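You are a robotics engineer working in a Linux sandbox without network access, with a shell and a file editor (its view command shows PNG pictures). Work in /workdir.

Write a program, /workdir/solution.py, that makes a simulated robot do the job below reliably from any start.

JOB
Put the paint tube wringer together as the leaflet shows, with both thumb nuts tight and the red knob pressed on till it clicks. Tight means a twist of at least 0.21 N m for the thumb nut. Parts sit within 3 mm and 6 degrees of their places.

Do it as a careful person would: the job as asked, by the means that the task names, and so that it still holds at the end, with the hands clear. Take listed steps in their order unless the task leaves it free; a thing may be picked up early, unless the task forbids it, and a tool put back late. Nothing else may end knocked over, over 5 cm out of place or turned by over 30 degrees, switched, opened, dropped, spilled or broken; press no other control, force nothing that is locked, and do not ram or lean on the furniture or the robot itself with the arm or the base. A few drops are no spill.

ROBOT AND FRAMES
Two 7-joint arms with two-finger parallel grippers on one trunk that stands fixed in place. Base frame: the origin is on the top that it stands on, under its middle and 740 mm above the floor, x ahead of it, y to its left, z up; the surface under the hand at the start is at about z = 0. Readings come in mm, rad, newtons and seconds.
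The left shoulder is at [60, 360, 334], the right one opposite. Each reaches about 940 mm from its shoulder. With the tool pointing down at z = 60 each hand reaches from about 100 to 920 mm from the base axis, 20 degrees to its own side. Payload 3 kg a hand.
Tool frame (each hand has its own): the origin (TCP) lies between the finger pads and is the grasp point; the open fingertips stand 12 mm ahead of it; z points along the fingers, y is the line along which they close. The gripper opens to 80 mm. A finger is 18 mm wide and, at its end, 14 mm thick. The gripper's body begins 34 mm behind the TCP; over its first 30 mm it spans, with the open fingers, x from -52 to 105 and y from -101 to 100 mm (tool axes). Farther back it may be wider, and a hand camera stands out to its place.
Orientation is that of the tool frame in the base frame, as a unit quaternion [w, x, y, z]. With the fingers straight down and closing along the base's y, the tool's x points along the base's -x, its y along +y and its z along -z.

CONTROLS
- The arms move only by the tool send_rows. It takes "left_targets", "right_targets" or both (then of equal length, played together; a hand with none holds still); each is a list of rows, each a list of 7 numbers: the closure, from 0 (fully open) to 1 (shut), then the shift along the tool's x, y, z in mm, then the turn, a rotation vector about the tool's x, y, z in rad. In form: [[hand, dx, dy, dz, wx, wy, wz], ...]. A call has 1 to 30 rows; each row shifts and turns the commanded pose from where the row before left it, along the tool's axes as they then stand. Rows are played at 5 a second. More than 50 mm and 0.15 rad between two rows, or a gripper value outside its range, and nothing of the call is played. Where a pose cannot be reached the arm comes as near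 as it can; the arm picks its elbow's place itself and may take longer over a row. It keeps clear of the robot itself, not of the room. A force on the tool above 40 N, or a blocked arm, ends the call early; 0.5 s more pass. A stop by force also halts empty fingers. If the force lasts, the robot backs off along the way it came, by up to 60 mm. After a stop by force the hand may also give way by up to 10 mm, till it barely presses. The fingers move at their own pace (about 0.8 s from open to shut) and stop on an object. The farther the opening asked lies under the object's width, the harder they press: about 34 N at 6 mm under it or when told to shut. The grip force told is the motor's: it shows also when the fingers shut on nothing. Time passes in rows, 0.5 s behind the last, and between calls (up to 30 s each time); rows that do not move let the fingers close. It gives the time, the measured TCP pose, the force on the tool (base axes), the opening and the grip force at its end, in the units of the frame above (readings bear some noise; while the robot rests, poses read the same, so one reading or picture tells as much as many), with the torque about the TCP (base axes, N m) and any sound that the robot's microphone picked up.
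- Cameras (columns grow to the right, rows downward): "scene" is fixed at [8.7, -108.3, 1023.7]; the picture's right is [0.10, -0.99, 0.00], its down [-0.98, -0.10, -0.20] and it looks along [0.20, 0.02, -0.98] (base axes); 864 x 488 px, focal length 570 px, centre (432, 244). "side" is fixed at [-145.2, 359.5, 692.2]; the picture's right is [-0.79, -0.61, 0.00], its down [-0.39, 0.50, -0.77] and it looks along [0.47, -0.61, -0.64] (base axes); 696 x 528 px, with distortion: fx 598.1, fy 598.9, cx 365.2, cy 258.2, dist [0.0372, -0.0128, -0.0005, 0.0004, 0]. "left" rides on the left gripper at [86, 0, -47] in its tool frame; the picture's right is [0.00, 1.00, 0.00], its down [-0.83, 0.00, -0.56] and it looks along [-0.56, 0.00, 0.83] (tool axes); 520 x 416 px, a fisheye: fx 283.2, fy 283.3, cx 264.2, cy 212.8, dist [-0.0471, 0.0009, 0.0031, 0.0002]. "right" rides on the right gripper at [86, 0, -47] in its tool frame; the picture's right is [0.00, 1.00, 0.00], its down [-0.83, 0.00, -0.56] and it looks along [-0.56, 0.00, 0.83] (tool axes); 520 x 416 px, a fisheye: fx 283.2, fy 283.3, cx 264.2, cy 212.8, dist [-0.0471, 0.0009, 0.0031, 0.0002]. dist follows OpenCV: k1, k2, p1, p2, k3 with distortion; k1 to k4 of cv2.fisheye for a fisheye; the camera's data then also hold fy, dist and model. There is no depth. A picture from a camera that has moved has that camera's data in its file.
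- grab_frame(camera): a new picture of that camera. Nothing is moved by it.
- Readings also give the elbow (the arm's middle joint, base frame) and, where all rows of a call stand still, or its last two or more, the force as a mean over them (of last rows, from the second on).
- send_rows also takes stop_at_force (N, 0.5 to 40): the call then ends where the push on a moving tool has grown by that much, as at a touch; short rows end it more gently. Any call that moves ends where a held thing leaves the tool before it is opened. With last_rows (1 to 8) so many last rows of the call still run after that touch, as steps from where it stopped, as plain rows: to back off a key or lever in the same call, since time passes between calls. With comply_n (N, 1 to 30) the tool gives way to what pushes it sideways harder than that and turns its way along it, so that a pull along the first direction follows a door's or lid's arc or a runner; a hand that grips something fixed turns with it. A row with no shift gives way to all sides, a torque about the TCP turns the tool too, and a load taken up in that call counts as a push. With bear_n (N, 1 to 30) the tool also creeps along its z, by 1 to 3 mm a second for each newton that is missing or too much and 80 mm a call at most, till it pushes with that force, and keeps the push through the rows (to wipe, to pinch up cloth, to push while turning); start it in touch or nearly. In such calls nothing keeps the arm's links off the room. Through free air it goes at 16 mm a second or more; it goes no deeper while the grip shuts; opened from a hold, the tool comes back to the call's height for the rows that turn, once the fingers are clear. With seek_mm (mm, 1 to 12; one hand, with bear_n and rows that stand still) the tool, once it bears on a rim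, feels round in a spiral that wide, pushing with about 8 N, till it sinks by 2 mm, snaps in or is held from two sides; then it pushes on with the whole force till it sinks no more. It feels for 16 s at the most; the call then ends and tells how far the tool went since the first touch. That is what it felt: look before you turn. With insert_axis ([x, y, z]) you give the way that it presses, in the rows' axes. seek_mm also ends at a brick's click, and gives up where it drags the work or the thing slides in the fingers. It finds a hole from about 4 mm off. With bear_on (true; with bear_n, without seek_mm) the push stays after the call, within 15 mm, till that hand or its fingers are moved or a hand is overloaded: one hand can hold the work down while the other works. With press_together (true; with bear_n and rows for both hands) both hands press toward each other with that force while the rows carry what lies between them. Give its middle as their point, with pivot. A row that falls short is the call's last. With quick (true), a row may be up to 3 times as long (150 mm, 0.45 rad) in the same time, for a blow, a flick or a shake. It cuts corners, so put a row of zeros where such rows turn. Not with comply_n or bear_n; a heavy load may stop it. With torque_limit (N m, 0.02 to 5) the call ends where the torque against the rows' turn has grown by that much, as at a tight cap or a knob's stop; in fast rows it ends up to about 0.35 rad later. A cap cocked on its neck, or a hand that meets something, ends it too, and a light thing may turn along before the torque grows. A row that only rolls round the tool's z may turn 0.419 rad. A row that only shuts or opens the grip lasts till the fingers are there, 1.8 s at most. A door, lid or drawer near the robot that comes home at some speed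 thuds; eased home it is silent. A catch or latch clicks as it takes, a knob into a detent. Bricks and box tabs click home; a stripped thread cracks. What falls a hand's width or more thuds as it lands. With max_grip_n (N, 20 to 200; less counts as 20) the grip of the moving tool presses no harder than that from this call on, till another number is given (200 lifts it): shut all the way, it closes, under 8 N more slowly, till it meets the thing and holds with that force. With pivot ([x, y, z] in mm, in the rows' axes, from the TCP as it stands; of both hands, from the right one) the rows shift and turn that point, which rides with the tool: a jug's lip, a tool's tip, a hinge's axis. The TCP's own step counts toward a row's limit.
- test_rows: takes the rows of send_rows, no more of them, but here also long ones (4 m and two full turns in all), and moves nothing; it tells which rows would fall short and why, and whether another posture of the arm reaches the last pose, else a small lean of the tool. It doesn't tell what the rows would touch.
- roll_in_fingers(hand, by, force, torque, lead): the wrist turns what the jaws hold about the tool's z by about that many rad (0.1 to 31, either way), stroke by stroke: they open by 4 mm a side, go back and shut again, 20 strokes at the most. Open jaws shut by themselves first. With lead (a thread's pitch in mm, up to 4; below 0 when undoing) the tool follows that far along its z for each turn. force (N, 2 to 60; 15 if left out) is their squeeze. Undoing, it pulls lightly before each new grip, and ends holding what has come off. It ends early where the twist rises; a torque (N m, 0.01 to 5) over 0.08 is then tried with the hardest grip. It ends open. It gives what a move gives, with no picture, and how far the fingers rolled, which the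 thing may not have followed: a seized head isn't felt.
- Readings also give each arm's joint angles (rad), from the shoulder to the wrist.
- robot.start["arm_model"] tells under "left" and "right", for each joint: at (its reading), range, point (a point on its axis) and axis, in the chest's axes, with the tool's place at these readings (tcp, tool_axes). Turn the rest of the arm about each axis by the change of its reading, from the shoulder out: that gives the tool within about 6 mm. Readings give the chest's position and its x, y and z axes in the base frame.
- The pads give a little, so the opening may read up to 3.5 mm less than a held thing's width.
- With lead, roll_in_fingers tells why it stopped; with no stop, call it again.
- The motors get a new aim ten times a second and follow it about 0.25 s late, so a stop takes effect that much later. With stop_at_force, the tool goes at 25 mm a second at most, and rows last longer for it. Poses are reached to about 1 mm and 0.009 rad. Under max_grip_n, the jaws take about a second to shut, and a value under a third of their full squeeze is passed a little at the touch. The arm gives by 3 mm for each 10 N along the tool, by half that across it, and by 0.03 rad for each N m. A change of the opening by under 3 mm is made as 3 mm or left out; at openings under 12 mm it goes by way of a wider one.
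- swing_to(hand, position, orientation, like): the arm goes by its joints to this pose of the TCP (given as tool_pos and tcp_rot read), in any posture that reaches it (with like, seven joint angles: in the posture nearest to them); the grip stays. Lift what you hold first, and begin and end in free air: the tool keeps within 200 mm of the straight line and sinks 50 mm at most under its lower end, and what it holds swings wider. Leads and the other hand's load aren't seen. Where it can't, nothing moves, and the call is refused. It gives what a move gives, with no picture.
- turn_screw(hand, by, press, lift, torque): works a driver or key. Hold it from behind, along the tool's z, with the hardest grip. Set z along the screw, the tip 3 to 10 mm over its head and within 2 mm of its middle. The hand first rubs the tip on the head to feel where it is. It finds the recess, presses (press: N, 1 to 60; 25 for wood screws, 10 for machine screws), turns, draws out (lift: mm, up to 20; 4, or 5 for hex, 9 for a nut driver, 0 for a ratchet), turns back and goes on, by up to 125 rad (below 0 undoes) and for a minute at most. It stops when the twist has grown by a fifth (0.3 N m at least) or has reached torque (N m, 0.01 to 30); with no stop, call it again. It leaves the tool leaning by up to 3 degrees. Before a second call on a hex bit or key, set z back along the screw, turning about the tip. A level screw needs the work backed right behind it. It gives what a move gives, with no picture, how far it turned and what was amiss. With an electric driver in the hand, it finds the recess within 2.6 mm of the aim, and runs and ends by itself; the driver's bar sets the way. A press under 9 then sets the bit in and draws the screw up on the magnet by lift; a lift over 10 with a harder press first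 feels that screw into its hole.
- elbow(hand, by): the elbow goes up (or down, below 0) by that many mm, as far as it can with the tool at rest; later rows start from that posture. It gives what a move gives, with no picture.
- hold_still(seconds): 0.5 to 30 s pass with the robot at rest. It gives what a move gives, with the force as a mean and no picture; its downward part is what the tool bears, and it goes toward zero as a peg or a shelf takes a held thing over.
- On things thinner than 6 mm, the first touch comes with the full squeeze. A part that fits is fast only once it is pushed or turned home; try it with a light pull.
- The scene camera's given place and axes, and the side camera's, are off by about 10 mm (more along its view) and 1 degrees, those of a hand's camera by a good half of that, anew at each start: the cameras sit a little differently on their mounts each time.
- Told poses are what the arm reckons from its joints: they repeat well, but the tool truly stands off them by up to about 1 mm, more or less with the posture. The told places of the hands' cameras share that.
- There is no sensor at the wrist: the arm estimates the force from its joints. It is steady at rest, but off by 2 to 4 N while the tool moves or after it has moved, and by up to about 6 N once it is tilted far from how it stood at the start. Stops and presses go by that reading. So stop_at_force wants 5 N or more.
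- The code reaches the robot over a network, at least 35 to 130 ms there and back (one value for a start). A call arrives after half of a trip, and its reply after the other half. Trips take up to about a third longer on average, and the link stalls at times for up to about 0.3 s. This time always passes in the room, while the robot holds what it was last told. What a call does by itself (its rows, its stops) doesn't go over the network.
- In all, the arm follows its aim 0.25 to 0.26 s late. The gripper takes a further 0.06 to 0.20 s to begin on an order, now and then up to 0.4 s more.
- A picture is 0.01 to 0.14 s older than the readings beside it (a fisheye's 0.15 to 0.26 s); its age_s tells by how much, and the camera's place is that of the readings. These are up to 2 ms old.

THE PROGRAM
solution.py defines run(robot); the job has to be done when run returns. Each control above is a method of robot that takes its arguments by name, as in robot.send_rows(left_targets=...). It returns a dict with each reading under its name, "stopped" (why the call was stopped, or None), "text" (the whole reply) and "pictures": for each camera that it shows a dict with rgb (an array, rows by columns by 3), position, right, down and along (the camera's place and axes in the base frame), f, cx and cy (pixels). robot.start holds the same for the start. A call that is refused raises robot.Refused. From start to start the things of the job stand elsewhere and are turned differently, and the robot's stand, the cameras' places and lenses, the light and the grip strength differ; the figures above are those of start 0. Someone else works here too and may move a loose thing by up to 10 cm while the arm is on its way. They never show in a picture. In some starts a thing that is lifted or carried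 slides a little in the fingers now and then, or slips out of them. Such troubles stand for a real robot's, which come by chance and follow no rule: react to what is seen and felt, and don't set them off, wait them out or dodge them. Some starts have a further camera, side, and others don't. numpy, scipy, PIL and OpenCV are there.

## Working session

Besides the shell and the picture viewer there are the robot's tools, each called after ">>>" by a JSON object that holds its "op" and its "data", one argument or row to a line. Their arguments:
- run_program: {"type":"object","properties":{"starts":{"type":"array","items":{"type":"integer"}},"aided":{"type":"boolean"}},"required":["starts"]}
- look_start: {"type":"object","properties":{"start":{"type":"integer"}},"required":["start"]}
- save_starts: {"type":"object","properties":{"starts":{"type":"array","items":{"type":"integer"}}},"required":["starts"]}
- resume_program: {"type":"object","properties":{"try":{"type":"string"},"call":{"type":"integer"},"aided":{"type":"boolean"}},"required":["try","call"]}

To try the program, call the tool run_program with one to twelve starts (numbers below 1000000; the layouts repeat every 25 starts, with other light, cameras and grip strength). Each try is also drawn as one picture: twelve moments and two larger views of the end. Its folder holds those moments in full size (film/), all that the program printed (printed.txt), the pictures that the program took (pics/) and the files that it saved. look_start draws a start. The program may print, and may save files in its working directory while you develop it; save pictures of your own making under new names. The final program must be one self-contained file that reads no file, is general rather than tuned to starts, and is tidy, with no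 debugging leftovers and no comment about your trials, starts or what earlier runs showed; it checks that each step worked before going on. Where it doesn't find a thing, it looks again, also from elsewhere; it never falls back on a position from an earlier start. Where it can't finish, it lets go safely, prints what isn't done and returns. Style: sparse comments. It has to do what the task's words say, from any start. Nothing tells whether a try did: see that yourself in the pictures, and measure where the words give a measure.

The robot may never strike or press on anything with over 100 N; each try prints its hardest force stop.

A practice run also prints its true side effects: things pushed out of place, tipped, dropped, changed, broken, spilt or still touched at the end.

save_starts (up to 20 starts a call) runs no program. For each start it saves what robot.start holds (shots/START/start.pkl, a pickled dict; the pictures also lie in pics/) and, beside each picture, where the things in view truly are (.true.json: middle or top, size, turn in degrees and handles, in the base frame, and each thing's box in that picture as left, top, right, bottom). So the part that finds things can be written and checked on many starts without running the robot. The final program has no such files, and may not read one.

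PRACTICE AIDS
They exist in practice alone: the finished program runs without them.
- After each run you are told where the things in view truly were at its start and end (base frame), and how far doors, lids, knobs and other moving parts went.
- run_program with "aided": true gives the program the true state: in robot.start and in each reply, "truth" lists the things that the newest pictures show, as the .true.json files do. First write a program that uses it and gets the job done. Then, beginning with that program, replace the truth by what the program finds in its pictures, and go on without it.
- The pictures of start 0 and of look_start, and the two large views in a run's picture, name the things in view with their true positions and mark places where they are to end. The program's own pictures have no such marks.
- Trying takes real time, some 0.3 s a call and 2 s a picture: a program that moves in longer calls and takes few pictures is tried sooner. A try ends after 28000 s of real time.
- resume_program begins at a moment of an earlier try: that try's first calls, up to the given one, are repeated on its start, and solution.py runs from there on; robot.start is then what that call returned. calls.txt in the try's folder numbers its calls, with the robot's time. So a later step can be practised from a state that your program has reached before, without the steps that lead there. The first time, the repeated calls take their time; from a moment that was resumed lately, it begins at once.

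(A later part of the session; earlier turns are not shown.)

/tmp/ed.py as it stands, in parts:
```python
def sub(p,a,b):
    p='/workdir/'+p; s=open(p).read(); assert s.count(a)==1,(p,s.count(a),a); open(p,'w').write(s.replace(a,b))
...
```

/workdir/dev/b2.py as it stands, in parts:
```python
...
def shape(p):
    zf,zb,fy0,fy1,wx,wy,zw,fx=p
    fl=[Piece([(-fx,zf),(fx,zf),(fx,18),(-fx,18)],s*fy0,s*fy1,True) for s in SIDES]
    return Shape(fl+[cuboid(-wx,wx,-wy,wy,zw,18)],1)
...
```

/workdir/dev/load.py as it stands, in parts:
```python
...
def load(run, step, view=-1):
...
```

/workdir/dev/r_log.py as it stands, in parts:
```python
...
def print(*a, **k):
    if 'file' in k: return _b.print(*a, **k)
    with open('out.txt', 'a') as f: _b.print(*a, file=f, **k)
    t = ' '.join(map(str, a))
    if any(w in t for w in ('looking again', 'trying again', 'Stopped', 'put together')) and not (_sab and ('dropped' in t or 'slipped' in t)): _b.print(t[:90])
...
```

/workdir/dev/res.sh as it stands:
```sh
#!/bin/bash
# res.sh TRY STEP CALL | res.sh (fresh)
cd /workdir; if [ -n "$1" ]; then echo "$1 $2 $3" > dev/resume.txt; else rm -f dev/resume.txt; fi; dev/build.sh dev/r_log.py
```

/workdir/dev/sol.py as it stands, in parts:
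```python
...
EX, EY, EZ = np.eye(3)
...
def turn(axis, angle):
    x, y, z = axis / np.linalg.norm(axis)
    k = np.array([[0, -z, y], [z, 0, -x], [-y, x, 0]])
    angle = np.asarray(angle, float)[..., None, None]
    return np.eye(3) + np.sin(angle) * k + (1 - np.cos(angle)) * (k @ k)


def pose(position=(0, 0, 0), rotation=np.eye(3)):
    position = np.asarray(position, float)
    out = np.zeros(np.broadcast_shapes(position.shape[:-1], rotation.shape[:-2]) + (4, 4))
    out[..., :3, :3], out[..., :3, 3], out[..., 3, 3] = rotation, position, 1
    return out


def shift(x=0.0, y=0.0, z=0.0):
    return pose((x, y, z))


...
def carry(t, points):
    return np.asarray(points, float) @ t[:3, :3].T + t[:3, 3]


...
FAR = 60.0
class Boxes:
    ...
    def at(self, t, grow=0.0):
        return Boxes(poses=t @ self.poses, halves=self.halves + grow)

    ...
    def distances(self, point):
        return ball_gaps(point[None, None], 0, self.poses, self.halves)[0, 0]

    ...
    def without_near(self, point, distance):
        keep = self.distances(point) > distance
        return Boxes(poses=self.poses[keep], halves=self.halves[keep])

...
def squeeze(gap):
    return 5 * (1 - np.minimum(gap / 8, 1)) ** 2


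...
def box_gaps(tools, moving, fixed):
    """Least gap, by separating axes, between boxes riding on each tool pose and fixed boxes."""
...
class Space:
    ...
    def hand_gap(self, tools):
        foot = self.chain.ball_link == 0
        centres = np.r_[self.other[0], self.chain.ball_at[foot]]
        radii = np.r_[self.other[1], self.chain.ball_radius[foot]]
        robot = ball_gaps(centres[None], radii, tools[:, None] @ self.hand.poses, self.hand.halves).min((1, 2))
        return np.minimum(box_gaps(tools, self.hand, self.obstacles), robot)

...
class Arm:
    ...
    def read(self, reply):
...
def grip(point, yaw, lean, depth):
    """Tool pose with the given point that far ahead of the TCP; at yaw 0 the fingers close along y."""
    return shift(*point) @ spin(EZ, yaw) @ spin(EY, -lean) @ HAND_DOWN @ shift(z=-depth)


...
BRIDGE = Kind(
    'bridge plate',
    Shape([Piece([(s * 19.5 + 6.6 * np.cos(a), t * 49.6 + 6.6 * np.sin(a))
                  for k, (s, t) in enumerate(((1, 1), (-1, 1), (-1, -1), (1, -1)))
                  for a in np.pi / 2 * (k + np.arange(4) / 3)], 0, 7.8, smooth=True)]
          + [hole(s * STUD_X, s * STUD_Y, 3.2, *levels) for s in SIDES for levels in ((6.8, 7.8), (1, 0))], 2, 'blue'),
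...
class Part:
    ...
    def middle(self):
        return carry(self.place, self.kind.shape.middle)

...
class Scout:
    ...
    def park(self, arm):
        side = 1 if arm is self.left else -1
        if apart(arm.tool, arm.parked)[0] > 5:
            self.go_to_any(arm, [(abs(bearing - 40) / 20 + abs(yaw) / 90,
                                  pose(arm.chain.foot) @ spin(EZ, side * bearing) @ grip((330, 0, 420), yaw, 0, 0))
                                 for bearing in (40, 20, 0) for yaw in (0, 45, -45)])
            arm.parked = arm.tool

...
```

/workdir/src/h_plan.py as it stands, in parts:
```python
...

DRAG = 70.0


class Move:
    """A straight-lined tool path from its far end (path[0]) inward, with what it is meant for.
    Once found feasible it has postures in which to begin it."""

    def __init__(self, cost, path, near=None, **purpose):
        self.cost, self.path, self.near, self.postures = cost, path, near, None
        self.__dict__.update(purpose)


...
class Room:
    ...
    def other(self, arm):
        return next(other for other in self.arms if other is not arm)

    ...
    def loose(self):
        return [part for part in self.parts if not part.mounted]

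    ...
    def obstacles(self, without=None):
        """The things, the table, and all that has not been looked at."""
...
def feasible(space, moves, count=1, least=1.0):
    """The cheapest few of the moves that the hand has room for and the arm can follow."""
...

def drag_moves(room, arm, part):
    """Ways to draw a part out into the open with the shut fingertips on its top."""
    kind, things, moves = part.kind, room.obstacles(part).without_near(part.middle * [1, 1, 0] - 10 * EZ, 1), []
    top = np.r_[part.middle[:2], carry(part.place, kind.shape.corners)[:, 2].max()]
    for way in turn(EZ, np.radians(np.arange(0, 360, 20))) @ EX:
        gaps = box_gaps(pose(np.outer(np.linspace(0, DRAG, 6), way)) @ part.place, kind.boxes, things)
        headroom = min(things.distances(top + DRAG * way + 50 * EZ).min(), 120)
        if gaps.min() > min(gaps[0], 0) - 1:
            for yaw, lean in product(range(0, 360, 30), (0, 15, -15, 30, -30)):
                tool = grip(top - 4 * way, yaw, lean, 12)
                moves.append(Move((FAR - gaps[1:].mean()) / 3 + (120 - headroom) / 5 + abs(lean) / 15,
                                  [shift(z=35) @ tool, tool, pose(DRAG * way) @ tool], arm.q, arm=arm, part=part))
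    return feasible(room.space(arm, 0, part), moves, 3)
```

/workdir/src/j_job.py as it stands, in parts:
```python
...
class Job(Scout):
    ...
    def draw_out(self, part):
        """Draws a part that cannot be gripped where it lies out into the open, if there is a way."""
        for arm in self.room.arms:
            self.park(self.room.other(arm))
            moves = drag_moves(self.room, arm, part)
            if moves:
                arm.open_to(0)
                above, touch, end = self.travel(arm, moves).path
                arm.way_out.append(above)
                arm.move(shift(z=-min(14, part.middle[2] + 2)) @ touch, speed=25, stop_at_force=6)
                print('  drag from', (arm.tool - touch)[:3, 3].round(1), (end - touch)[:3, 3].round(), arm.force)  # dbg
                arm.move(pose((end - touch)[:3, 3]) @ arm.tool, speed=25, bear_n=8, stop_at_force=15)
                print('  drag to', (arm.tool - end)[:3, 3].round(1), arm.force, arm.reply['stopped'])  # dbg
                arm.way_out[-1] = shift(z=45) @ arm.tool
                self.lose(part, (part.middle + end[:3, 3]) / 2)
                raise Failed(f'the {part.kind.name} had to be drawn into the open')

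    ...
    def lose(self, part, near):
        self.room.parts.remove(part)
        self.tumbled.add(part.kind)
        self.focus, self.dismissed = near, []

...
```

```bash
cd /workdir && cat src/c_room.py src/e_shapes.py && cat dev/load.py
```

```text
# ---------------------------------------------------------------- clearances

FAR = 60.0


class Boxes:
    """Oriented boxes, each given as (x0, x1, y0, y1, z0, z1)."""

    def __init__(self, *spans, poses=None, halves=None):
        if poses is None:
            spans = np.array(spans, float).reshape(-1, 3, 2)
            poses, halves = pose(spans.mean(2)), np.ptp(spans, axis=2) / 2
        self.poses, self.halves = poses, halves

    def at(self, t, grow=0.0):
        return Boxes(poses=t @ self.poses, halves=self.halves + grow)

    def __add__(self, other):
        return Boxes(poses=np.r_[self.poses, other.poses], halves=np.r_[self.halves, other.halves])

    def distances(self, point):
        return ball_gaps(point[None, None], 0, self.poses, self.halves)[0, 0]

    def contain(self, points):
        return ball_gaps(points[None], 0, self.poses, self.halves)[0].min(1) == 0

    def without_near(self, point, distance):
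        keep = self.distances(point) > distance
        return Boxes(poses=self.poses[keep], halves=self.halves[keep])

    def lowest(self, tools):
        riding = tools[:, None] @ self.poses
        return (riding[..., 2, 3] - (np.abs(riding[..., 2, :3]) * self.halves).sum(-1)).min(1)

    def hide(self, points, eye):
        """Which points have a box between them and the eye."""
        rotations = self.poses[:, :3, :3]
        start = (eye - self.poses[:, None, :3, 3]) @ rotations
        with np.errstate(all='ignore'):
            a, b = ((side * self.halves[:, None] - start) / ((points - eye) @ rotations) for side in (1, -1))
        return (np.minimum(a, b).max(2, initial=0) < np.maximum(a, b).min(2, initial=0.995)).any(0)


CAMERA_AT = (86, 0, -47)
HAND_BODY = (Boxes((-20, 20, -100, 100, -46, -34), (-24, 24, -102, 102, -70, -46), (-31, 31, -102, 102, -100, -70),
                   (-40, 40, -80, 80, -155, -100), (-52, -24, -19, 19, -79, -43))
             + Boxes((-13, 13, -22, 22, -15, 15)).at(shift(87, 0, -62) @ spin(EY, -34))
             + Boxes((-28, 28, -6, 6, -5, 5)).at(shift(52, 0, -79) @ spin(EY, -22)))


def finger_boxes(opening):
    return Boxes(*[(-x, x, s * (opening / 2 + y0), s * (opening / 2 + y1), z0, z1) for s in (1, -1)
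                   for x, y0, y1, z0, z1 in ((9, 0, 14, -7, 12), (10, 6, 21, -18, -7), (11, 12, 28, -34, -18))])


def table_gap(tools, opening):
    """Room to spare over the table; the fingers, whose height is well known, need less than the body."""
    return np.minimum(HAND_BODY.lowest(tools) - 3, 5 * finger_boxes(opening).lowest(tools) - 5)


def squeeze(gap):
    return 5 * (1 - np.minimum(gap / 8, 1)) ** 2


def ball_gaps(centres, radii, poses, halves):
    """Gaps from balls (n, b) to boxes (n, k) or (k), as an array (n, b, k)."""
    local = (centres[:, None] - poses[..., None, :3, 3]) @ poses[..., :3, :3]
    outside = np.maximum(np.abs(local) - halves[:, None], 0)
    return (np.sqrt((outside ** 2).sum(-1)) - radii).transpose(0, 2, 1)


def box_gaps(tools, moving, fixed):
    """Least gap, by separating axes, between boxes riding on each tool pose and fixed boxes."""
    if len(tools) > 500:
        return np.r_[box_gaps(tools[:500], moving, fixed), box_gaps(tools[500:], moving, fixed)]
    riding = tools[:, None] @ moving.poses
    near = ball_gaps(riding[..., :3, 3], np.linalg.norm(moving.halves, axis=1), fixed.poses, fixed.halves)
    n, i, j = np.nonzero(near < FAR / 2)
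    a, b, ha, hb = riding[n, i], fixed.poses[j], moving.halves[i], fixed.halves[j]
    back = a[:, :3, :3].transpose(0, 2, 1)
    r, t = back @ b[:, :3, :3], rotate(back, b[:, :3, 3] - a[:, :3, 3])
    size = np.abs(r)
    one, two = [1, 2, 0], [2, 0, 1]
    faces = np.maximum(np.abs(t) - ha - rotate(size, hb),
                       np.abs(rotate(r.transpose(0, 2, 1), t)) - hb - rotate(size.transpose(0, 2, 1), ha))
    edges = (np.abs(t[:, two, None] * r[:, one] - t[:, one, None] * r[:, two])
             - ha[:, one, None] * size[:, two] - ha[:, two, None] * size[:, one]
             - hb[:, None, one] * size[:, :, two] - hb[:, None, two] * size[:, :, one])
    edges = np.where(size < 0.999, edges / np.sqrt(np.maximum(1 - r * r, 1e-6)), -FAR)
    near[n, i, j] = np.maximum(faces.max(1), edges.max((1, 2)))
    return np.minimum(near.min((1, 2)), FAR)


class Space:
    """What one arm, with a given hand shape, has to keep clear of."""

    def __init__(self, arm, other, obstacles, hand):
        self.chain, self.obstacles, self.hand = arm.chain, obstacles, hand
        self.other = (other.chain.balls(other.chain.links(other.q)),
                      other.chain.ball_radius + np.where(other.chain.ball_link > 0, 18, 0))
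        self.obstacles += HAND_BODY.at(other.tool, 25)

    def hand_gap(self, tools):
        foot = self.chain.ball_link == 0
        centres = np.r_[self.other[0], self.chain.ball_at[foot]]
        radii = np.r_[self.other[1], self.chain.ball_radius[foot]]
        robot = ball_gaps(centres[None], radii, tools[:, None] @ self.hand.poses, self.hand.halves).min((1, 2))
        return np.minimum(box_gaps(tools, self.hand, self.obstacles), robot)

    def arm_gap(self, q):
        chain = self.chain
        links = chain.links(q)
        balls, radii = chain.balls(links), chain.ball_radius
        moving = chain.ball_link > 1
        room = ball_gaps(balls[:, moving], radii[moving], self.obstacles.poses, self.obstacles.halves)
        other = np.linalg.norm(balls[:, moving, None] - self.other[0], axis=-1) - radii[moving, None] - self.other[1]
        own = (np.linalg.norm(balls[:, chain.far, None] - balls[:, None, chain.trunk], axis=-1)
               - radii[chain.far, None] - radii[chain.trunk])
        hand = ball_gaps(balls[:, chain.upper], radii[chain.upper],
                         (links[:, 7] @ chain.tool)[:, None] @ self.hand.poses, self.hand.halves)
        gaps = [room.min((1, 2)) - 10, other.min((1, 2)), own.min((1, 2)), hand.min((1, 2)) - 8]
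        return np.minimum(np.min(gaps, 0), FAR)

    def gap(self, q):
        return np.minimum(self.arm_gap(q), self.hand_gap(self.chain.forward(q)))

    def ways(self, path):
        """Postures at the start of a straight-lined tool path that can follow it, and their costs."""
        chain = self.chain
        q = chain.postures(path[0])
        q = q[chain.margin(q) > 0.02]
        if len(q):
            q = q[self.arm_gap(q) > 0]
        if not len(q):
            return q, np.zeros(0)
        poses = sampled(path, 14)
        track = chain.follow(q, poses)
        margin = chain.margin(track).min(1)
        stride = np.abs(np.diff(track, axis=1)).max((1, 2), initial=0)
        good = (np.abs(chain.forward(track) - poses).max((1, 2, 3)) < 0.3) & (stride < 0.3)
        q, track, margin, stride = q[good], track[good], margin[good], stride[good]
        if not len(q):
            return q, np.zeros(0)
        gap = np.min([self.arm_gap(track[:, i]) for i in {0, len(poses) // 2, len(poses) - 1}], 0)
        elbow = chain.balls(chain.links(q))[:, chain.ball_link == 3, 2].min(1)
        cost = (6 * (1 - np.minimum(margin / 0.2, 1)) ** 2 + 4 * (margin < 0.02)
                + 4 * (1 - np.minimum(gap / 30, 1)) ** 2
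                + 15 * np.maximum(stride - 0.08, 0) + np.maximum(560 - elbow, 0) / 120)
        return q[gap > 0], cost[gap > 0]

    def route(self, start, goal, loaded, random):
        """Joint waypoints from one posture to another, with more room the farther from both ends."""
        chain = self.chain
        ends = np.array([start, goal])
        end_gaps, end_tools = self.gap(ends), chain.forward(ends)[:, :3, 3]
        low = np.minimum(end_tools.min(0) - 10, (-20, -np.inf, 120))
        high = np.maximum(end_tools.max(0) + 10, (np.inf, np.inf, 620))

        def free(a, b):
            n = int(np.abs(b - a).max() / 0.035) + 2
            line = a + np.linspace(0, 1, n)[:, None] * (b - a)
            for q in (line[::6], line):
                tools = chain.forward(q)
                away = np.linalg.norm(tools[:, None, :3, 3] - end_tools, axis=2)
                need = np.minimum((np.minimum(0.7 * end_gaps, end_gaps - 1) + 0.1 * away).min(1), 22)
                if ((tools[:, 2, 2] > 0).any() or (tools[:, :3, 3] < low).any() or (tools[:, :3, 3] > high).any()
                        or (self.gap(q) < need).any()):
                    return False
            return True

        line = chain.forward(np.linspace(start, goal, 11))[:, :3, 3]
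        tame = np.linalg.norm(line - np.linspace(*end_tools, 11), axis=1).max() < (45 if loaded else 150)
        if tame and free(start, goal):
            return [goal]
        for height, bow in sorted(product((100, 150, 200, 270), (0, 70, 140)), key=sum):
            path = chain.arc(start, goal, height, bow)
            if all(free(a, b) for a, b in zip([start] + path, path)):
                return path
        if free(start, goal):
            return [goal]
        trees = [[[start]], [[goal]]]
        for i in range(700):
            grown, other = trees[i % 2], trees[1 - i % 2]
            aim = start + random.random() * (goal - start) + random.normal(size=7) * random.uniform(0.1, 1.0)
            aim = np.clip(aim, chain.low + 0.03, chain.high - 0.03)
            near = min(grown, key=lambda branch: np.linalg.norm(branch[-1] - aim))
            aim = near[-1] + (aim - near[-1]) * min(1, random.uniform(0.15, 1.0) / np.linalg.norm(aim - near[-1]))
            if not free(near[-1], aim):
                continue
            grown.append(near + [aim])
            meet = min(other, key=lambda branch: np.linalg.norm(branch[-1] - aim))
            if free(aim, meet[-1]):
                path = grown[-1] + meet[::-1]
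                path = path[::-1] if i % 2 else path
                out, at = [], 0
                while at < len(path) - 1:
                    at = next(k for k in range(len(path) - 1, at, -1) if k == at + 1 or free(path[at], path[k]))
                    out.append(path[at])
                return out
        return None


# ---------------------------------------------------------------- shapes

class Piece:
    """A prism or cone over an outline; a rim is only an edge, such as the mouth of a hole."""

    def __init__(self, outline, start, end, along_y=False, smooth=False, rim=False, taper=1.0):
        outline = np.asarray(outline, float)
        n, middle = len(outline), outline.mean(0)
        a, b = np.c_[outline, np.full(n, start)], np.c_[middle + taper * (outline - middle), np.full(n, end)]
        out, up = np.cross(np.roll(a, -1, 0) - a, b - a), np.tile(EZ * np.sign(end - start), (n, 1))
        out *= np.sign(((a - a.mean(0)) * out).sum()) / np.linalg.norm(out, axis=1)[:, None]
        order = [0, 2, 1] if along_y else [0, 1, 2]
        self.rim, self.round = rim, smooth
        self.corners = np.r_[a, b][:, order]
        self.normals = np.r_[out, up[:1], -up[:1]][:, order]
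        self.levels = np.r_[(out * a).sum(1), up[0] @ b[0], -up[0] @ a[0]]
        edges = [np.stack([b, np.roll(b, -1, 0), up if rim else out, up], 1)]
        if not rim:
            edges += [np.stack([a, np.roll(a, -1, 0), out, -up], 1), np.stack([a, b, out, np.roll(out, 1, 0)], 1)]
        self.edges = np.concatenate(edges)[..., order]
        self.smooth = (np.arange(len(self.edges)) >= 2 * n) & smooth


def ring(x, y, radius, n=24, lobes=0.0):
    angles = np.arange(n) * 2 * np.pi / n
    radius = radius + lobes * np.cos(8 * angles)
    return np.c_[x + radius * np.cos(angles), y + radius * np.sin(angles)]


def cuboid(x0, x1, y0, y1, z0, z1):
    return Piece([(x0, y0), (x1, y0), (x1, y1), (x0, y1)], z0, z1)


def rod(x, y, radius, start, end, along_y=False, end_radius=None):
    return Piece(ring(x, y, radius), start, end, along_y, smooth=True, taper=(end_radius or radius) / radius)


def hole(x, y, radius, inside, mouth, along_y=False):
    return Piece(ring(x, y, radius, 16), inside, mouth, along_y, rim=True)


class Shape:
    """A union of pieces, with points spread along its outer edges.
    A turn about its axis does not matter; where it shows, the phases are tried.
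    A polished shape that stands on edge mirrors the table, and only its top shows."""

    def __init__(self, pieces, step, colour, axis=None, phases=(), polished=False, underside=None):
        self.colour, self.underside = colour, underside
        self.axis, self.phases, self.polished = axis, [spin(axis, angle) for angle in phases], polished
        self.solids = [piece for piece in pieces if not piece.rim]
        columns = []
        for piece in pieces:
            start, end = piece.edges[:, 0], piece.edges[:, 1]
            length = np.linalg.norm(end - start, axis=1)
            counts = np.maximum(1, np.round(length / step)).astype(int)
            edge = np.repeat(np.arange(len(counts)), counts)
            shares = np.concatenate([(np.arange(n) + 0.5) / n for n in counts])
            points = start[edge] + (end - start)[edge] * shares[:, None]
            keep = np.ones(len(points), bool)
            for solid in self.solids:
                if solid is not piece and not piece.rim:
                    keep &= (points @ solid.normals.T - solid.levels).max(1) > (-0.05 if piece.round else 0.05)
            edge, tangents = edge[keep], (end - start) / length[:, None]
            columns.append((points[keep], tangents[edge], piece.edges[edge, 2:], piece.smooth[edge]))
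        self.points, self.tangents, self.faces, self.smooth = (np.concatenate(c) for c in zip(*columns))
        self.corners = np.concatenate([solid.corners for solid in self.solids])
        faces = [np.sort(np.ptp(solid.corners, axis=0))[1:].prod() for solid in self.solids]
        self.inner = np.concatenate([0.4 * solid.corners.mean(0) + 0.6 * solid.corners[::len(solid.corners) // 8][:8]
                                     for solid, face in zip(self.solids, faces) if face > 0.25 * max(faces)])
        self.middle = (self.corners.min(0) + self.corners.max(0)) / 2
        self.radius = np.linalg.norm(self.corners - self.middle, axis=1).max()

    def hides(self, points, eye):
        hidden = np.zeros(len(points), bool)
        rays = eye - points
        for solid in self.solids:
            slope = rays @ solid.normals.T
            with np.errstate(all='ignore'):
                t = (solid.levels - 0.08 - points @ solid.normals.T) / slope
            hidden |= np.where(slope < 0, t, 0).max(1) < np.where(slope > 0, t, 1).min(1)
        return hidden

    def grounded(self, place):
        return shift(z=-carry(place, self.corners)[:, 2].min()) @ place

    def colourless(self):
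        shape = copy.copy(self)
        shape.colour = None
        return shape

    def colours(self, up):
        return [self.colour, self.underside] if self.underside and up[2] < 0.5 else [self.colour]

    def on_edge(self, up):
        return self.polished and abs(up[2]) < 0.5

    def cores(self, up):
        """Points that are sure to show the shape's colour."""
        if not self.on_edge(up):
            return self.inner
        up = np.sign(up) * (np.abs(up) == np.abs(up).max())
        tops = [solid.corners[solid.corners @ up > (self.corners @ up).max() - 1] for solid in self.solids]
        return np.concatenate([top.mean(0) + share * (top - top.mean(0))
                               for top in tops if len(top) for share in (0.2, 0.6)])

    def facing(self, eye, up):
        front = np.einsum('nfi,ni->nf', self.faces, eye - self.points) > 0
        if self.on_edge(up):
            front &= self.faces @ up > 0.5
        index = np.flatnonzero(np.where(self.smooth, front[:, 0] != front[:, 1], front.any(1)))
        return index[~self.hides(self.points[index], eye)]


# The frame's origin lies on the table under the middle of the rollers; y runs along them.
SIDES = (1, -1)
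TOP, STUD_X, STUD_Y, STUD_TOP, PEG_X, PEG_Y, PEG_TOP = 91.0, 17.0, 45.0, 110.0, -43.0, 17.0, 57.3
FRAME_SHAPE = Shape(
    [cuboid(-71.7, 44.7, -74.9, 74.9, 0, 8.4), cuboid(-10.3, 10.3, 49.7, 53.6, 32, 56)]
    + [Piece([(t * 4.6, 8.4), (t * 4.6, TOP - 3), (t * 6.3, TOP), (t * 25.8, TOP), (t * 25.8, 8.4)],
             s * 40.4, s * 49.7, True) for s in SIDES for t in SIDES]
    + [piece for s in SIDES for piece in (
        cuboid(-4.6, 4.6, s * 40.4, s * 49.7, 8.4, 39.7), rod(s * STUD_X, s * STUD_Y, 3.1, TOP, STUD_TOP - 0.4),
        rod(PEG_X, s * PEG_Y, 7.9, 8.4, 50), rod(PEG_X, s * PEG_Y, 2.2, 50, PEG_TOP))], 2.5, 'blue')
FRAME_BOXES = Boxes(
    (-72, 45, -75, 75, 0, 8.5), (-11, 11, 50, 54, 30, 57),
    *[(x - 4, x + 4, s * 60, s * 68, 8, 10.5) for x in (-62.4, 33.8) for s in SIDES],
    *[span for s in SIDES for span in (
        (-26, -4.5, s * 40, s * 50, 0, TOP), (4.5, 26, s * 40, s * 50, 0, TOP), (-5, 5, s * 40, s * 50, 0, 40),
        (s * STUD_X - 3, s * STUD_X + 3, s * 42, s * 48, TOP, STUD_TOP + 1),
        (PEG_X - 8, PEG_X + 8, s * 9, s * 25, 0, 50), (PEG_X - 3, PEG_X + 3, s * 14, s * 20, 50, PEG_TOP))])
CRADLE_BOXES = Boxes((-50, 50, -49, 49, -24, -18), (-50, 50, 40, 49, -24, 3), (-50, 50, -49, -40, -24, 3))
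CHOCK_BOXES = Boxes((-30, 30, -16, 44, -29, -24), (-30, 30, -16, -12.5, -29, -13), (-30, 30, 0.5, 13, -29, -5))
LEAFLET_SHAPE = Shape([Piece([(0, 0), (2, 0), (162, 265), (160, 265)], -210, 210, True)], 8, 'grey')
LEAFLET_BOXES = (Boxes((0, 8, -212, 212, 0, 312)).at(spin(EY, 31))
                 + Boxes((20, 200, -212, 212, 0, 30), (90, 200, -212, 212, 0, 150)))
FOOT_BOXES = Boxes((-156, 8, -96, 96, 0, 16), (-135, 0, -68, 68, 0, 100), (0, 66, -45, 45, 0, 140),
                   (-55, 45, -62, 62, 0, 140))
MAST_BOXES = Boxes((-48, 48, -48, 48, 0, 40), (-110, 66, -32, 32, 40, 85), (-30, 30, -25, 25, 0, 1200))


"""job = load(run_dir, step): the job as pickled at that step, with parts and arm as in the last logged view."""
import pickle, glob, numpy as np
exec(''.join(open(f).read() for f in sorted(glob.glob('/workdir/src/*.py'))))
KINDS = {k.name: k for k, _ in STEPS}
class U(pickle.Unpickler):
    def persistent_load(self, i): return None if i == 'robot' else globals()[i[2:]] if i.startswith('C:') else KINDS[i]
def load(run, step, view=-1):
    job = U(open(f'/workdir/runs/{run}/state{step}.pkl', 'rb')).load()
    vs = []
    with open(f'/workdir/runs/{run}/views.pkl', 'rb') as f:
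        while True:
            try: vs.append(pickle.load(f)[1:])
            except EOFError: break
    if view is not None:
        reply, truth, side, state = vs[view]
        job.room.parts = []
        for name, place, mounted in state['parts']:
            p = Part(KINDS[name], place); p.mounted = mounted; job.room.parts.append(p)
        for arm in job.room.arms: arm.read(reply)
    job.room.surveyed = True
    return job
np.set_printoptions(suppress=True, precision=2, linewidth=160)
```

```bash
cd /workdir && cat src/f_kinds.py | sed -n 1,170p; grep -n "def grip" -A8 src/*.py
```

```text
# ---------------------------------------------------------------- the parts

def grip(point, yaw, lean, depth):
    """Tool pose with the given point that far ahead of the TCP; at yaw 0 the fingers close along y."""
    return shift(*point) @ spin(EZ, yaw) @ spin(EY, -lean) @ HAND_DOWN @ shift(z=-depth)


def low_grip(x, y, yaw, lean, tip):
    """A grip whose fingertips end at the given height."""
    angle = np.radians(lean)
    return grip((x, y, tip + 6 * np.cos(angle) + 9 * abs(np.sin(angle))), yaw, lean, 6)


def patch(x=(0, 0), y=(0, 0), z=(0, 0)):
    return np.array(list(product(*(np.linspace(low, high, int((high - low) / 1.5) + 1) for low, high in (x, y, z)))))


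class Pinch:
    """A pair of faces that the fingers can close on, given as points midway between them."""

    def __init__(self, points, yaw, width, cost=0.0):
        self.points, self.yaw, self.width, self.cost = points, yaw, width, cost

    def holds(self, random, count):
        rotations = (turn(EZ, np.radians(self.yaw + 180 * random.integers(2, size=count)))
                     @ turn(EY, random.uniform(-np.pi, np.pi, count)))
        points = random.choice(self.points, count)
        return pose(points, rotations) @ pose(random.uniform((-8, 0, -11), (8, 0, 0), (count, 3)))

    def rate(self, holds, middle):
        """Centres tool poses on the faces. Tells what each costs for a small or lopsided contact, and its skew."""
        local = (self.points - holds[:, None, :3, 3]) @ holds[:, :3, :3]
        touched = (np.abs(local[..., 0]) < 8) & (np.abs(local[..., 2] - 2.5) < 8.5)
        shares = touched / np.maximum(touched.sum(1, keepdims=True), 1)
        contact = np.minimum(touched.sum(1) / (np.abs(self.points - self.points.mean(0)) < 8.3).all(1).sum(), 1)
        lever = np.linalg.norm(shares @ self.points - middle, axis=1)
        costs = self.cost + 4 * (1 - contact) + 50 * (contact < 0.25) + lever / 10
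        skews = np.cross(holds[:, :3, 1], turn(EZ, np.radians(self.yaw)) @ EY)
        return holds @ pose(np.outer((shares * local[..., 1]).sum(1), EY)), costs, skews


class Kind:
    """grips: (cost, tool pose, width) fit for mounting; pinches: only fit for shifting or turning the part.
    pick_turns, seat_turns: (cost, turn) that leave the part as good as unchanged.
    entries: (cost, shifts off the seat from free air to where the part is let go).
    rests: (how often it has to be turned before it can be mounted, pose on the table)."""

    def __init__(self, name, shape, boxes, grips, pinches, pick_turns, seat_turns, entries, tilts, holder=None):
        self.name, self.shape, self.boxes, self.grips, self.pinches = name, shape, boxes, grips, pinches
        self.pick_turns, self.seat_turns, self.entries = pick_turns, seat_turns, entries
        self.rests = [(stage, shape.grounded(tilt)) for stage, tilt in tilts]
        self.stocked = self.rests[0][1] if holder is None else shift(z=holder)

    def lie(self, place):
        """The entry of rests that a place comes nearest to."""
        ups = np.array([(place @ twist)[2, :3] for _, twist in self.pick_turns])
        return max(self.rests, key=lambda rest: (ups @ rest[1][2, :3]).max())

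    def stage(self, place):
        return self.lie(place)[0]


def leans(limit):
    return [(0.4 * (lean / 15) ** 2, lean) for lean in range(-limit, limit + 1, 15)]


LIFT = 70.0
UPRIGHT = (0, np.eye(4))
HALF_TURNS = [(0, spin(EZ, 0)), (0, spin(EZ, 180))]
YAWS = [(0, spin(EZ, angle)) for angle in range(0, 360, 15)]
ROLLS = [((angle / 20) ** 2, spin(EY, angle)) for angle in (0, 10, -10, 20, -20, 32, -32, 45, -45)]


def roller(name, end, height, drops):
    shape = Shape([rod(0, 0, 11.9, -35, 35, True)] + [piece for s, tip in ((1, 49.5), (-1, end)) for piece in (
        rod(0, 0, 7.5, s * 35, s * 39.2, True, 3.9), rod(0, 0, 3.9, s * 39.2, s * (tip - 1), True),
        rod(0, 0, 3.9, s * (tip - 1), s * tip, True, 2.9))], 2, 'grey', EY)
    return Kind(
        name, shape, Boxes((-12, 12, -35, 35, -12, 12), (-4, 4, -end, 49.5, -4, 4)),
        [(abs(y) / 15 + abs(lean) / 15, grip((0, y, 0), yaw, lean, 3), 24)
         for yaw in (90, -90) for y in (0, 7, -7, 12, -12) for lean in (0, 8, -8, 20, -20)],
        [Pinch(patch(y=(-30, 30)), 90, 24)], ROLLS, ROLLS,
        [(drop / 4, [shift(0, -0.4, z) for z in (116 - height, 100 - height, drop)]) for drop in drops], [UPRIGHT], 24)


LONG_ROLLER = roller('long roller', 68.2, 44, (0, 6, 11, 16))
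SHORT_ROLLER = roller('short roller', 49.5, 68, (0,))
LONG_AXLE = Shape([rod(0, 0, 3.9, -65, -55, True)], 0.2, 'grey', EY)
BLOCK = Kind(
    'brass block',
    Shape([cuboid(-8.9, 8.9, s * 5.35, s * 8.7, 4.1, 18) for s in SIDES] + [cuboid(-4, 4, -5.35, 5.35, 0, 18)],
          1, 'brass'),
    Boxes((-9, 9, -8.6, 8.6, 0, 18)),
    [(cost + tip / 2.5 - 1, low_grip(0, 0, 0, lean, tip), 17) for cost, lean in leans(30) for tip in (2.5, 7)],
    [Pinch(patch(x=(-9, 9), z=(4, 18)), 0, 17), Pinch(patch(y=(-8.5, 8.5), z=(4, 18)), 90, 18, 1)],
    HALF_TURNS, HALF_TURNS, [(drop / 6, [shift(z=40), shift(z=23), shift(z=drop)]) for drop in (4, 8.5)],
    [UPRIGHT, (1, spin(EY, 90)), (1, spin(EX, 90)), (1, spin(EY, 37)), (1, spin(EX, 50)), (2, spin(EY, 180))])
BRIDGE = Kind(
    'bridge plate',
    Shape([Piece([(s * 19.5 + 6.6 * np.cos(a), t * 49.6 + 6.6 * np.sin(a))
                  for k, (s, t) in enumerate(((1, 1), (-1, 1), (-1, -1), (1, -1)))
                  for a in np.pi / 2 * (k + np.arange(4) / 3)], 0, 7.8, smooth=True)]
          + [hole(s * STUD_X, s * STUD_Y, 3.2, *levels) for s in SIDES for levels in ((6.8, 7.8), (1, 0))], 2, 'blue'),
    Boxes((-26, 26, -56, 56, 0, 8)),
    [(2 * cost + abs(y) / 10, low_grip(0, y, 90, lean, 1.3), 52) for y in (0, 15, -15) for cost, lean in leans(30)],
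    [Pinch(patch(y=(-45, 45), z=(0, 8)), 90, 52)],
    HALF_TURNS, HALF_TURNS, [(0, [shift(z=36), shift(z=23), shift()])],
    [UPRIGHT, (1, spin(EX, 90)), (2, spin(EX, 180))])
NUT = Kind(
    'thumb nut',
    Shape([rod(0, 0, 13.7, 4.5, 15), rod(0, 0, 8.6, 0, 4.5), hole(0, 0, 3.6, 14, 15), hole(0, 0, 3.3, 1, 0)],
          1.2, 'black', EZ, underside='brass'),
    Boxes((-14, 14, -14, 14, 0, 15)),
    [(0, low_grip(0, 0, 0, 0, 2.5), 28)], [Pinch(patch(x=(-3, 3), z=(5, 14.5)), 0, 28)],
    YAWS, YAWS, [(0, [shift(z=30), shift(z=15), shift()])], [UPRIGHT, (1, spin(EY, 90)), (2, spin(EY, 180))])
GUIDE = Kind(
    'tube guide',
    Shape([cuboid(-26, 26, s * 24.9, s * 28, 0, 16) for s in SIDES] + [cuboid(-26, 26, -24.9, 24.9, 0, 6.2)]
          + [hole(0, s * PEG_Y, 3.1, *levels) for s in SIDES for levels in ((5.2, 6.2), (1, 0))],
          1.6, 'steel', polished=True),
    Boxes((-26, 26, -28, 28, 0, 6), (-26, 26, 25, 28, 0, 16), (-26, 26, -28, -25, 0, 16)),
    [(abs(lean) / 20 - x / 12 + tip / 5, low_grip(x, 0, yaw, lean * s, tip), 56)
     for yaw, s in ((0, 1), (180, -1)) for x in (-5, -10, -15, -19) for lean in (0, 4, 8, 14, 22) for tip in (2, 6)]
    + [(tip - x / 6 - 6, low_grip(x, s * 26.5, 180, lean, tip), 3)
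       for s in SIDES for x, lean in ((-14, 0), (-17, 6), (-19, 10), (-20, 11), (-21, 12)) for tip in (7.5, 8.5)],
    [Pinch(patch(x=(-24, 24), z=(0, 16)), 0, 56), Pinch(patch(y=(-26, 26), z=(0, 6)), 90, 52, 1),
     Pinch(patch((-24, 24), (26.5, 26.5), (6, 16)), 0, 3, 2)],
    HALF_TURNS, HALF_TURNS[:1],
    [(cost, [shift(x, 0, z), shift(x + 1, 0, 11), shift(z=11), shift()]) for cost, x, z in ((0, -16, 24), (2, -13, 24))]
    + [(4 + drop / 4, [*above, shift(-13, 0, 24), shift(z=12), shift(z=drop)])
       for above in ([], [shift(-15, 0, 40) @ spin(EY, 3)]) for drop in (0, 4.5)],
    [UPRIGHT, (1, spin(EY, 90)), (1, spin(EX, 90)), (2, spin(EY, 180))])
KNOB = Kind(
    'red knob',
    Shape([Piece(ring(0, 0, 22.8, 64, 1.15), -11.5, 0, True, True), rod(0, 0, 9, 0, 13.8, True),
           hole(0, 0, 5.3, 12.8, 13.8, True)], 1.6, 'red', EY, np.arange(0, 45, 7.5)),
    Boxes((-24, 24, -12, 0, -24, 24), (-9, 9, 0, 14, -9, 9)),
    [(abs(lean - 25) / 20, grip((0, -8, 0), yaw, s * lean, 6), 47) for yaw, s in ((90, 1), (-90, -1))
     for lean in (10, 17, 25, 35, 45)],
    [Pinch(patch(y=(-11, -1), z=(-4, 4)), 90, 47), Pinch(patch((-8, 8), (-6, -6), (12, 22)), 0, 12, 1)],
    ROLLS + [(4, spin(EY, angle)) for angle in range(60, 301, 30)], ROLLS, [(0, [shift(y=-36), shift(y=-22), shift()])],
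    [UPRIGHT, (0, spin(EX, -45)), (0, spin(EX, -90)), (1, spin(EX, 90))], 29)

IN_HOLDERS = (LONG_ROLLER, SHORT_ROLLER, KNOB)
STEPS = [(LONG_ROLLER, shift(z=44)), (SHORT_ROLLER, shift(z=68)),
         (BLOCK, shift(0, STUD_Y, 72)), (BLOCK, shift(0, -STUD_Y, 72)), (BRIDGE, shift(z=TOP)),
         (NUT, shift(STUD_X, STUD_Y, TOP + 8)), (NUT, shift(-STUD_X, -STUD_Y, TOP + 8)),
         (GUIDE, shift(PEG_X, 0, 50)), (KNOB, shift(0, -67, 44))]


class Part:
    def __init__(self, kind, place):
        self.kind, self.place, self.lift = kind, place, LIFT * EZ
        self.mounted, self.cleared, self.shifts = False, False, 0

    @property
    def middle(self):
        return carry(self.place, self.kind.shape.middle)

    def overlap(self, boxes):
        return boxes.contain(carry(self.place, self.kind.shape.inner)).mean()


src/f_kinds.py:3:def grip(point, yaw, lean, depth):
src/f_kinds.py-4-    """Tool pose with the given point that far ahead of the TCP; at yaw 0 the fingers close along y."""
src/f_kinds.py-5-    return shift(*point) @ spin(EZ, yaw) @ spin(EY, -lean) @ HAND_DOWN @ shift(z=-depth)
src/f_kinds.py-6-
src/f_kinds.py-7-
src/f_kinds.py-8-def low_grip(x, y, yaw, lean, tip):
src/f_kinds.py-9-    """A grip whose fingertips end at the given height."""
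src/f_kinds.py-10-    angle = np.radians(lean)
src/f_kinds.py-11-    return grip((x, y, tip + 6 * np.cos(angle) + 9 * abs(np.sin(angle))), yaw, lean, 6)
```

```bash
cd /workdir && cp -r src /tmp/src_v2 && python3 - <<'EOF'
import sys; sys.path.insert(0,'/tmp')
from ed import sub
s=open('/workdir/src/h_plan.py').read()
i=s.index('def drag_moves')
s=s[:i]+'''def drag_moves(room, arm, part, length, random, count=300):
    """Ways to draw a part out into the open with the shut fingertips on its top."""
    kind, things, moves = part.kind, room.obstacles(part).without_near(part.middle * [1, 1, 0] - 10 * EZ, 1), []
    space, body = room.space(arm, 0, part), kind.boxes.at(part.place)
    top = np.r_[part.middle[:2], carry(part.place, kind.shape.corners)[:, 2].max()]
    for way in turn(EZ, np.radians(np.arange(0, 360, 10))) @ EX:
        gaps = box_gaps(pose(np.outer(np.linspace(0, length, 6), way)) @ part.place, kind.boxes, things)
        if gaps.min() < min(gaps[0], 0) - 1:
            continue
        headroom = min(things.distances(top + length * way + 50 * EZ).min(), 120)
        leads = random.choice([-4] + [lead for lead in (20, 40) if body.distances(top + (lead + 10) * way).min() < 1],
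                              count)
        yaws, leans = random.uniform(0, 360, count), random.choice([0, 8, -8, 15, -15, 30, -30], count)
        tools = pose(top + np.outer(leads, way)) @ grip((0, 0, 0), yaws, leans, 12)
        play = np.min([space.hand_gap(pose(share * length * way) @ tools) for share in (0, 0.5, 1)], 0)
        costs = (FAR - gaps[1:].mean()) / 3 + (120 - headroom) / 5 + np.abs(leans) / 15 + leads / 10
        moves += [Move(costs[k], [shift(z=35) @ tools[k], tools[k], pose(length * way) @ tools[k]], arm.q,
                       arm=arm, part=part) for k in np.argsort(costs + squeeze(play))[:24] if play[k] > 1]
    return feasible(space, moves, 3)


'''
s=s.replace('''DRAG = 70.0


class Move''','class Move')
open('/workdir/src/h_plan.py','w').write(s)
sub('src/j_job.py','''        for arm in self.room.arms:
            self.park(self.room.other(arm))
            moves = drag_moves(self.room, arm, part)
''','''        for length, arm in product((70, 35), self.room.arms):
            self.park(self.room.other(arm))
            moves = drag_moves(self.room, arm, part, length, self.random)
''')
sub('src/j_job.py','''self.lose(part, (part.middle + end[:3, 3]) / 2)''','''self.lose(part, part.middle + (end - touch)[:3, 3] / 2)''')
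EOF
head -8 src/h_plan.py; grep -n DRAG src/*.py
cat > /tmp/t5.py <<'EOF'
exec(open('/workdir/dev/load.py').read())
import time
job = load('061_start6021', 4); room = job.room
part = [p for p in room.loose() if p.kind is BRIDGE][0]
print(part.middle)
for seed in range(3):
  r=np.random.default_rng(seed)
  for L in (70,35):
    for arm in room.arms:
        t=time.time()
        mv=drag_moves(room,arm,part,L,r)
        print(L,arm.side,round(time.time()-t,1),[(round(m.cost,1),(m.path[2]-m.path[1])[:2,3].round().tolist(),(carry(m.path[1],(0,0,12))-part.middle).round().tolist()) for m in mv[:3]])
EOF
python3 /tmp/t5.py; ls runs | grep -v start | tail; grep -l "drawn into the open" runs/*/printed.txt runs/*/out.txt 2>/dev/null
```

```text
# ---------------------------------------------------------------- planning

class Move:
    """A straight-lined tool path from its far end (path[0]) inward, with what it is meant for.
    Once found feasible it has postures in which to begin it."""

    def __init__(self, cost, path, near=None, **purpose):
        self.cost, self.path, self.near, self.postures = cost, path, near, None
[ 334.93 -417.82    3.15]
70 right 1.1 [(np.float64(36.0), [24.0, -66.0], [14.0, -38.0, 4.0])]
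70 left 1.1 []
35 right 3.0 [(np.float64(37.5), [6.0, -34.0], [7.0, -39.0, 4.0]), (np.float64(38.1), [6.0, -34.0], [7.0, -39.0, 4.0]), (np.float64(39.3), [6.0, -34.0], [7.0, -39.0, 4.0])]
35 left 2.9 []
70 right 1.4 [(np.float64(35.2), [24.0, -66.0], [14.0, -38.0, 4.0]), (np.float64(36.0), [24.0, -66.0], [14.0, -38.0, 4.0]), (np.float64(36.2), [12.0, -69.0], [7.0, -39.0, 4.0])]
70 left 1.0 []
35 right 2.9 [(np.float64(34.9), [12.0, -33.0], [14.0, -38.0, 4.0]), (np.float64(40.1), [0.0, -35.0], [0.0, -40.0, 4.0]), (np.float64(40.6), [0.0, -35.0], [0.0, -40.0, 4.0])]
35 left 2.7 []
70 right 1.2 [(np.float64(41.4), [0.0, -70.0], [0.0, -40.0, 4.0])]
70 left 1.0 []
35 right 2.8 [(np.float64(38.2), [6.0, -34.0], [7.0, -39.0, 4.0]), (np.float64(39.8), [6.0, -34.0], [7.0, -39.0, 4.0]), (np.float64(40.7), [6.0, -34.0], [7.0, -39.0, 4.0])]
35 left 2.7 []
runs/038_start17/printed.txt
runs/038_start2/printed.txt
runs/039_start17/printed.txt
runs/038_start17/out.txt
runs/038_start2/out.txt
runs/039_start17/out.txt
```

```bash
cd /workdir && cat dev/r_log.py dev/build.sh; tail -30 runs/061_start6021/out.txt; tail -5 runs/061_start6021/calls.txt; ls runs/061_start6021
```

```text
import pickle as _pickle, os as _os, time as _time, builtins as _b, traceback as _tb
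_views, _short = [], []
def print(*a, **k):
    if 'file' in k: return _b.print(*a, **k)
    with open('out.txt', 'a') as f: _b.print(*a, file=f, **k)
    t = ' '.join(map(str, a))
    if any(w in t for w in ('looking again', 'trying again', 'Stopped', 'put together')) and not (_sab and ('dropped' in t or 'slipped' in t)): _b.print(t[:90])
def _logged(self, arm):
    reply = self.robot.hold_still(seconds=0.5)
    for each in self.room.arms: each.read(reply)
    o = self.robot.grab_frame(camera=arm.side); pic = o['pictures'][arm.side]
    r = self.room
    state = dict(lens=arm.lens, frame=r.frame, leaflet=r.leaflet, cradle=r.cradle, chock=r.chock, span=r.span, parts=[(p.kind.name, p.place, p.mounted) for p in r.parts],
                 held=arm.held and r.parts.index(arm.held), in_hand=getattr(arm, 'in_hand', None), call=self.robot.n)
    with open('views.pkl', 'ab') as f:
        _pickle.dump((pic, {k: v for k, v in reply.items() if k != 'pictures'}, o.get('truth'), arm.side, state), f)
    _views.append(0); print(f'#{len(_views) - 1}', end=' ')
    return View(pic, arm, self.room.other(arm))
Scout.look = _logged

class _Spy:
    def __init__(self, robot): self.robot, self.start, self.Refused, self.n = robot, robot.start, robot.Refused, 0
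    def __getattr__(self, name):
        def call(**k):
            try: r = getattr(self.robot, name)(**k)
            except self.Refused as e:
                print('R', end=' ')
                with open('log.txt', 'a') as f: print('REFUSED', name, k, e, file=f)
                raise
            self.n += 1
            with open('log.txt', 'a') as f: print(self.n, name, str(k)[-250:], '\n   ', ' | '.join(l for l in r.get('text', '').split('\n') if not l.startswith(('chest', 'left_' if k.get('hand', 'left' if 'left_targets' in k else '') != 'left' else 'right_'))), file=f)
            if 'heard' in r.get('text', ''): print('<' + r['text'].partition('heard:')[2].partition('\n')[0] + f' @{self.n}>', end=' ')
            return r
        return call

_KINDS = {k.name: k for k, _ in STEPS}
class _P(_pickle.Pickler):
    def persistent_id(self, o):
        return o.name if isinstance(o, Kind) else 'robot' if isinstance(o, _Spy) else 'C:' + o.__name__ if isinstance(o, type) and globals().get(o.__name__) is o and o.__module__ == __name__ else None
class _U(_pickle.Unpickler):
    def persistent_load(self, i): return self.spy if i == 'robot' else globals()[i[2:]] if i.startswith('C:') else _KINDS[i]
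_step = Job.step
def _saved(self, kind, seat):
    i = next(i for i, s in enumerate(STEPS) if s[1] is seat)
    _now[0] = i
    with open(f'state{i}.pkl', 'wb') as f: _P(f).dump(self)
    print(f'[step {i} call {self.robot.n} cpu {_time.process_time():.0f}]', end=' ')
    return _step(self, kind, seat)
Job.step = _saved
_recover, _count = Job.recover, []
def _limited(self, *a):
    _count.append(0)
    if len(_count) > 30 + 3 * len(_sab): raise Stuck('too many recoveries (dev)')
    print(f'[recover call {self.robot.n}]', end=' ')
    return _recover(self, *a)
Job.recover = _limited
_align, _swing, _sab, _now, _rng = Job.align, Arm.swing, {}, [0], np.random.default_rng()
if _os.path.exists('/workdir/dev/sabotage.txt'): _sab = eval(open('/workdir/dev/sabotage.txt').read())
def _drop(arm):
    arm.open_to(min(80, arm.width + 14)); arm.play(arm.still(4)); arm.open_to(0); arm.play(arm.still(3)); print('[dropped on purpose at', arm.tool[:3, 3].round(), ']', end=' ')
def _dropping(self, arm, seat):
    i = _now[0]
    if _sab.get(i):
        x = _sab[i].pop(0)
        if x != 'swing': arm.move(shift(*x) @ arm.tool, speed=50, stop_at_force=8)
        if x != 'swing' or _rng.random() < .3: _drop(arm)
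    return _align(self, arm, seat)
def _swinging(self, q, target=None):
    i = _now[0]
    if self.held and _sab.get(i) and _sab[i][0] == 'swing' and _rng.random() < (.8 if target is not None else .3):
        _sab[i].pop(0); _swing(self, self.q + _rng.random() * (q - self.q)); _drop(self)
        raise Failed('dropped')
    return _swing(self, q, target)
Job.align, Arm.swing = _dropping, _swinging
_run = run
def run(robot):
    np.set_printoptions(suppress=True)
    spy = _Spy(robot)
    if not _os.path.exists('/workdir/dev/resume.txt'): return _run(spy)
    d, i, n, *first = open('/workdir/dev/resume.txt').read().split(); spy.n = int(n)
    with open(f'/workdir/runs/{d}/state{i}.pkl', 'rb') as f:
        u = _U(f); u.spy = spy; job = u.load()
    for p in job.room.parts: p.__dict__.setdefault('lift', LIFT * EZ)
    job.pause()
    try:
        for kind, seat in STEPS[int((first or [i])[0]):int(first[1]) if len(first) > 1 else None]: job.step(kind, seat)
    except Stuck as e: print('Stopped', e)
    job.park(job.right)
#!/bin/bash
# usage: build.sh [extra.py]  -> solution.py ; always writes dev/sol.py
cd /workdir; cat src/*.py > dev/sol.py; cat dev/sol.py $1 > solution.py
#46   in hand: 0.96/0.96 [0.1 0.4 0.4] [-0.1  0.  -0.2]  put down [-0.7  0.1 -0.1] [ 200. -621.    0.]
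#47   lies: 0.96 [ 0.93  0.44  0.19 -0.    0.   -0.01]
bridge plate right direct 5.7 at 632.3
#48   above: 0.97 [-0.23 -0.63 -0.02 -0.    0.    0.  ]
#49   down: 0.94 [-0.2   0.39  0.59  0.   -0.   -0.  ]
  [no way] False   [no way] False < thud @395> the right arm was stopped: stopped (right hand): the held thing left the tool; the commanded pose is now the measured one; trying again
the bridge plate slipped out of the fingers; looking again
[recover call 395] #50   seated: 0.35 1 [-0.1 -0.7 -1.6] 8.8
#51 #52 #53   seated: 0.38 4 [ 0.3  1.2 -1.7] 4.4
#54 #55 #56 bridge plate [(0.86, 335.0, -418.0), (0.8, 335.0, -418.0), (0.48, 278.0, -378.0)]
#57 #58 #59   examined [0.91, 0.34, 0.85]
no hand can get at the bridge plate; looking again
[recover call 444] #60 #61 #62 no hand can get at the bridge plate; looking again
[recover call 471] #63 #64 #65 no hand can get at the bridge plate; looking again
[recover call 498] #66 #67 #68 no hand can get at the bridge plate; looking again
[recover call 525] #69 #70 #71 no hand can get at the bridge plate; looking again
[recover call 552] #72 #73 #74 no hand can get at the bridge plate; looking again
[recover call 579] #75 #76 #77 no hand can get at the bridge plate; looking again
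[recover call 606] #78 #79 #80 no hand can get at the bridge plate; looking again
[recover call 633] #81 #82 #83 no hand can get at the bridge plate; looking again
[recover call 660] #84 #85 #86 no hand can get at the bridge plate; looking again
[recover call 687] #87 #88 #89 no hand can get at the bridge plate; looking again
[recover call 714] #90 #91 #92 no hand can get at the bridge plate; looking again
[recover call 741] #93 #94 #95 no hand can get at the bridge plate; looking again
[recover call 768] #96 #97 #98 no hand can get at the bridge plate; looking again
[recover call 795] #99 #100 #101 no hand can get at the bridge plate; looking again
[recover call 822] #102 #103 #104 no hand can get at the bridge plate; looking again
[recover call 849] #105 #106 #107 no hand can get at the bridge plate; looking again
[recover call 876] #108 #109 #110 no hand can get at the bridge plate; looking again
Stopped, since the bridge plate could not be mounted. Not done: bridge plate, thumb nut, thumb nut, tube guide, red knob
900 1487.3 s swing_to
901 1489.1 s swing_to
902 1490.8 s swing_to
903 1492.2 s swing_to
904 1503.2 s hold_still
calls.txt
film
film.png
log.txt
out.txt
pics
printed.txt
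solution.py
state0.pkl
state1.pkl
state2.pkl
state3.pkl
state4.pkl
views.pkl
```

```bash
cd /workdir && dev/res.sh 061_start6021 4 "444 4 5"
```

```text
(no output)
```

>>> {"op": "resume_program", "data": {
  "try": "061_start6021",
  "call": 444,
  "aided": true
}}

```text
start 6021: the simulator could not run this start; take another
```

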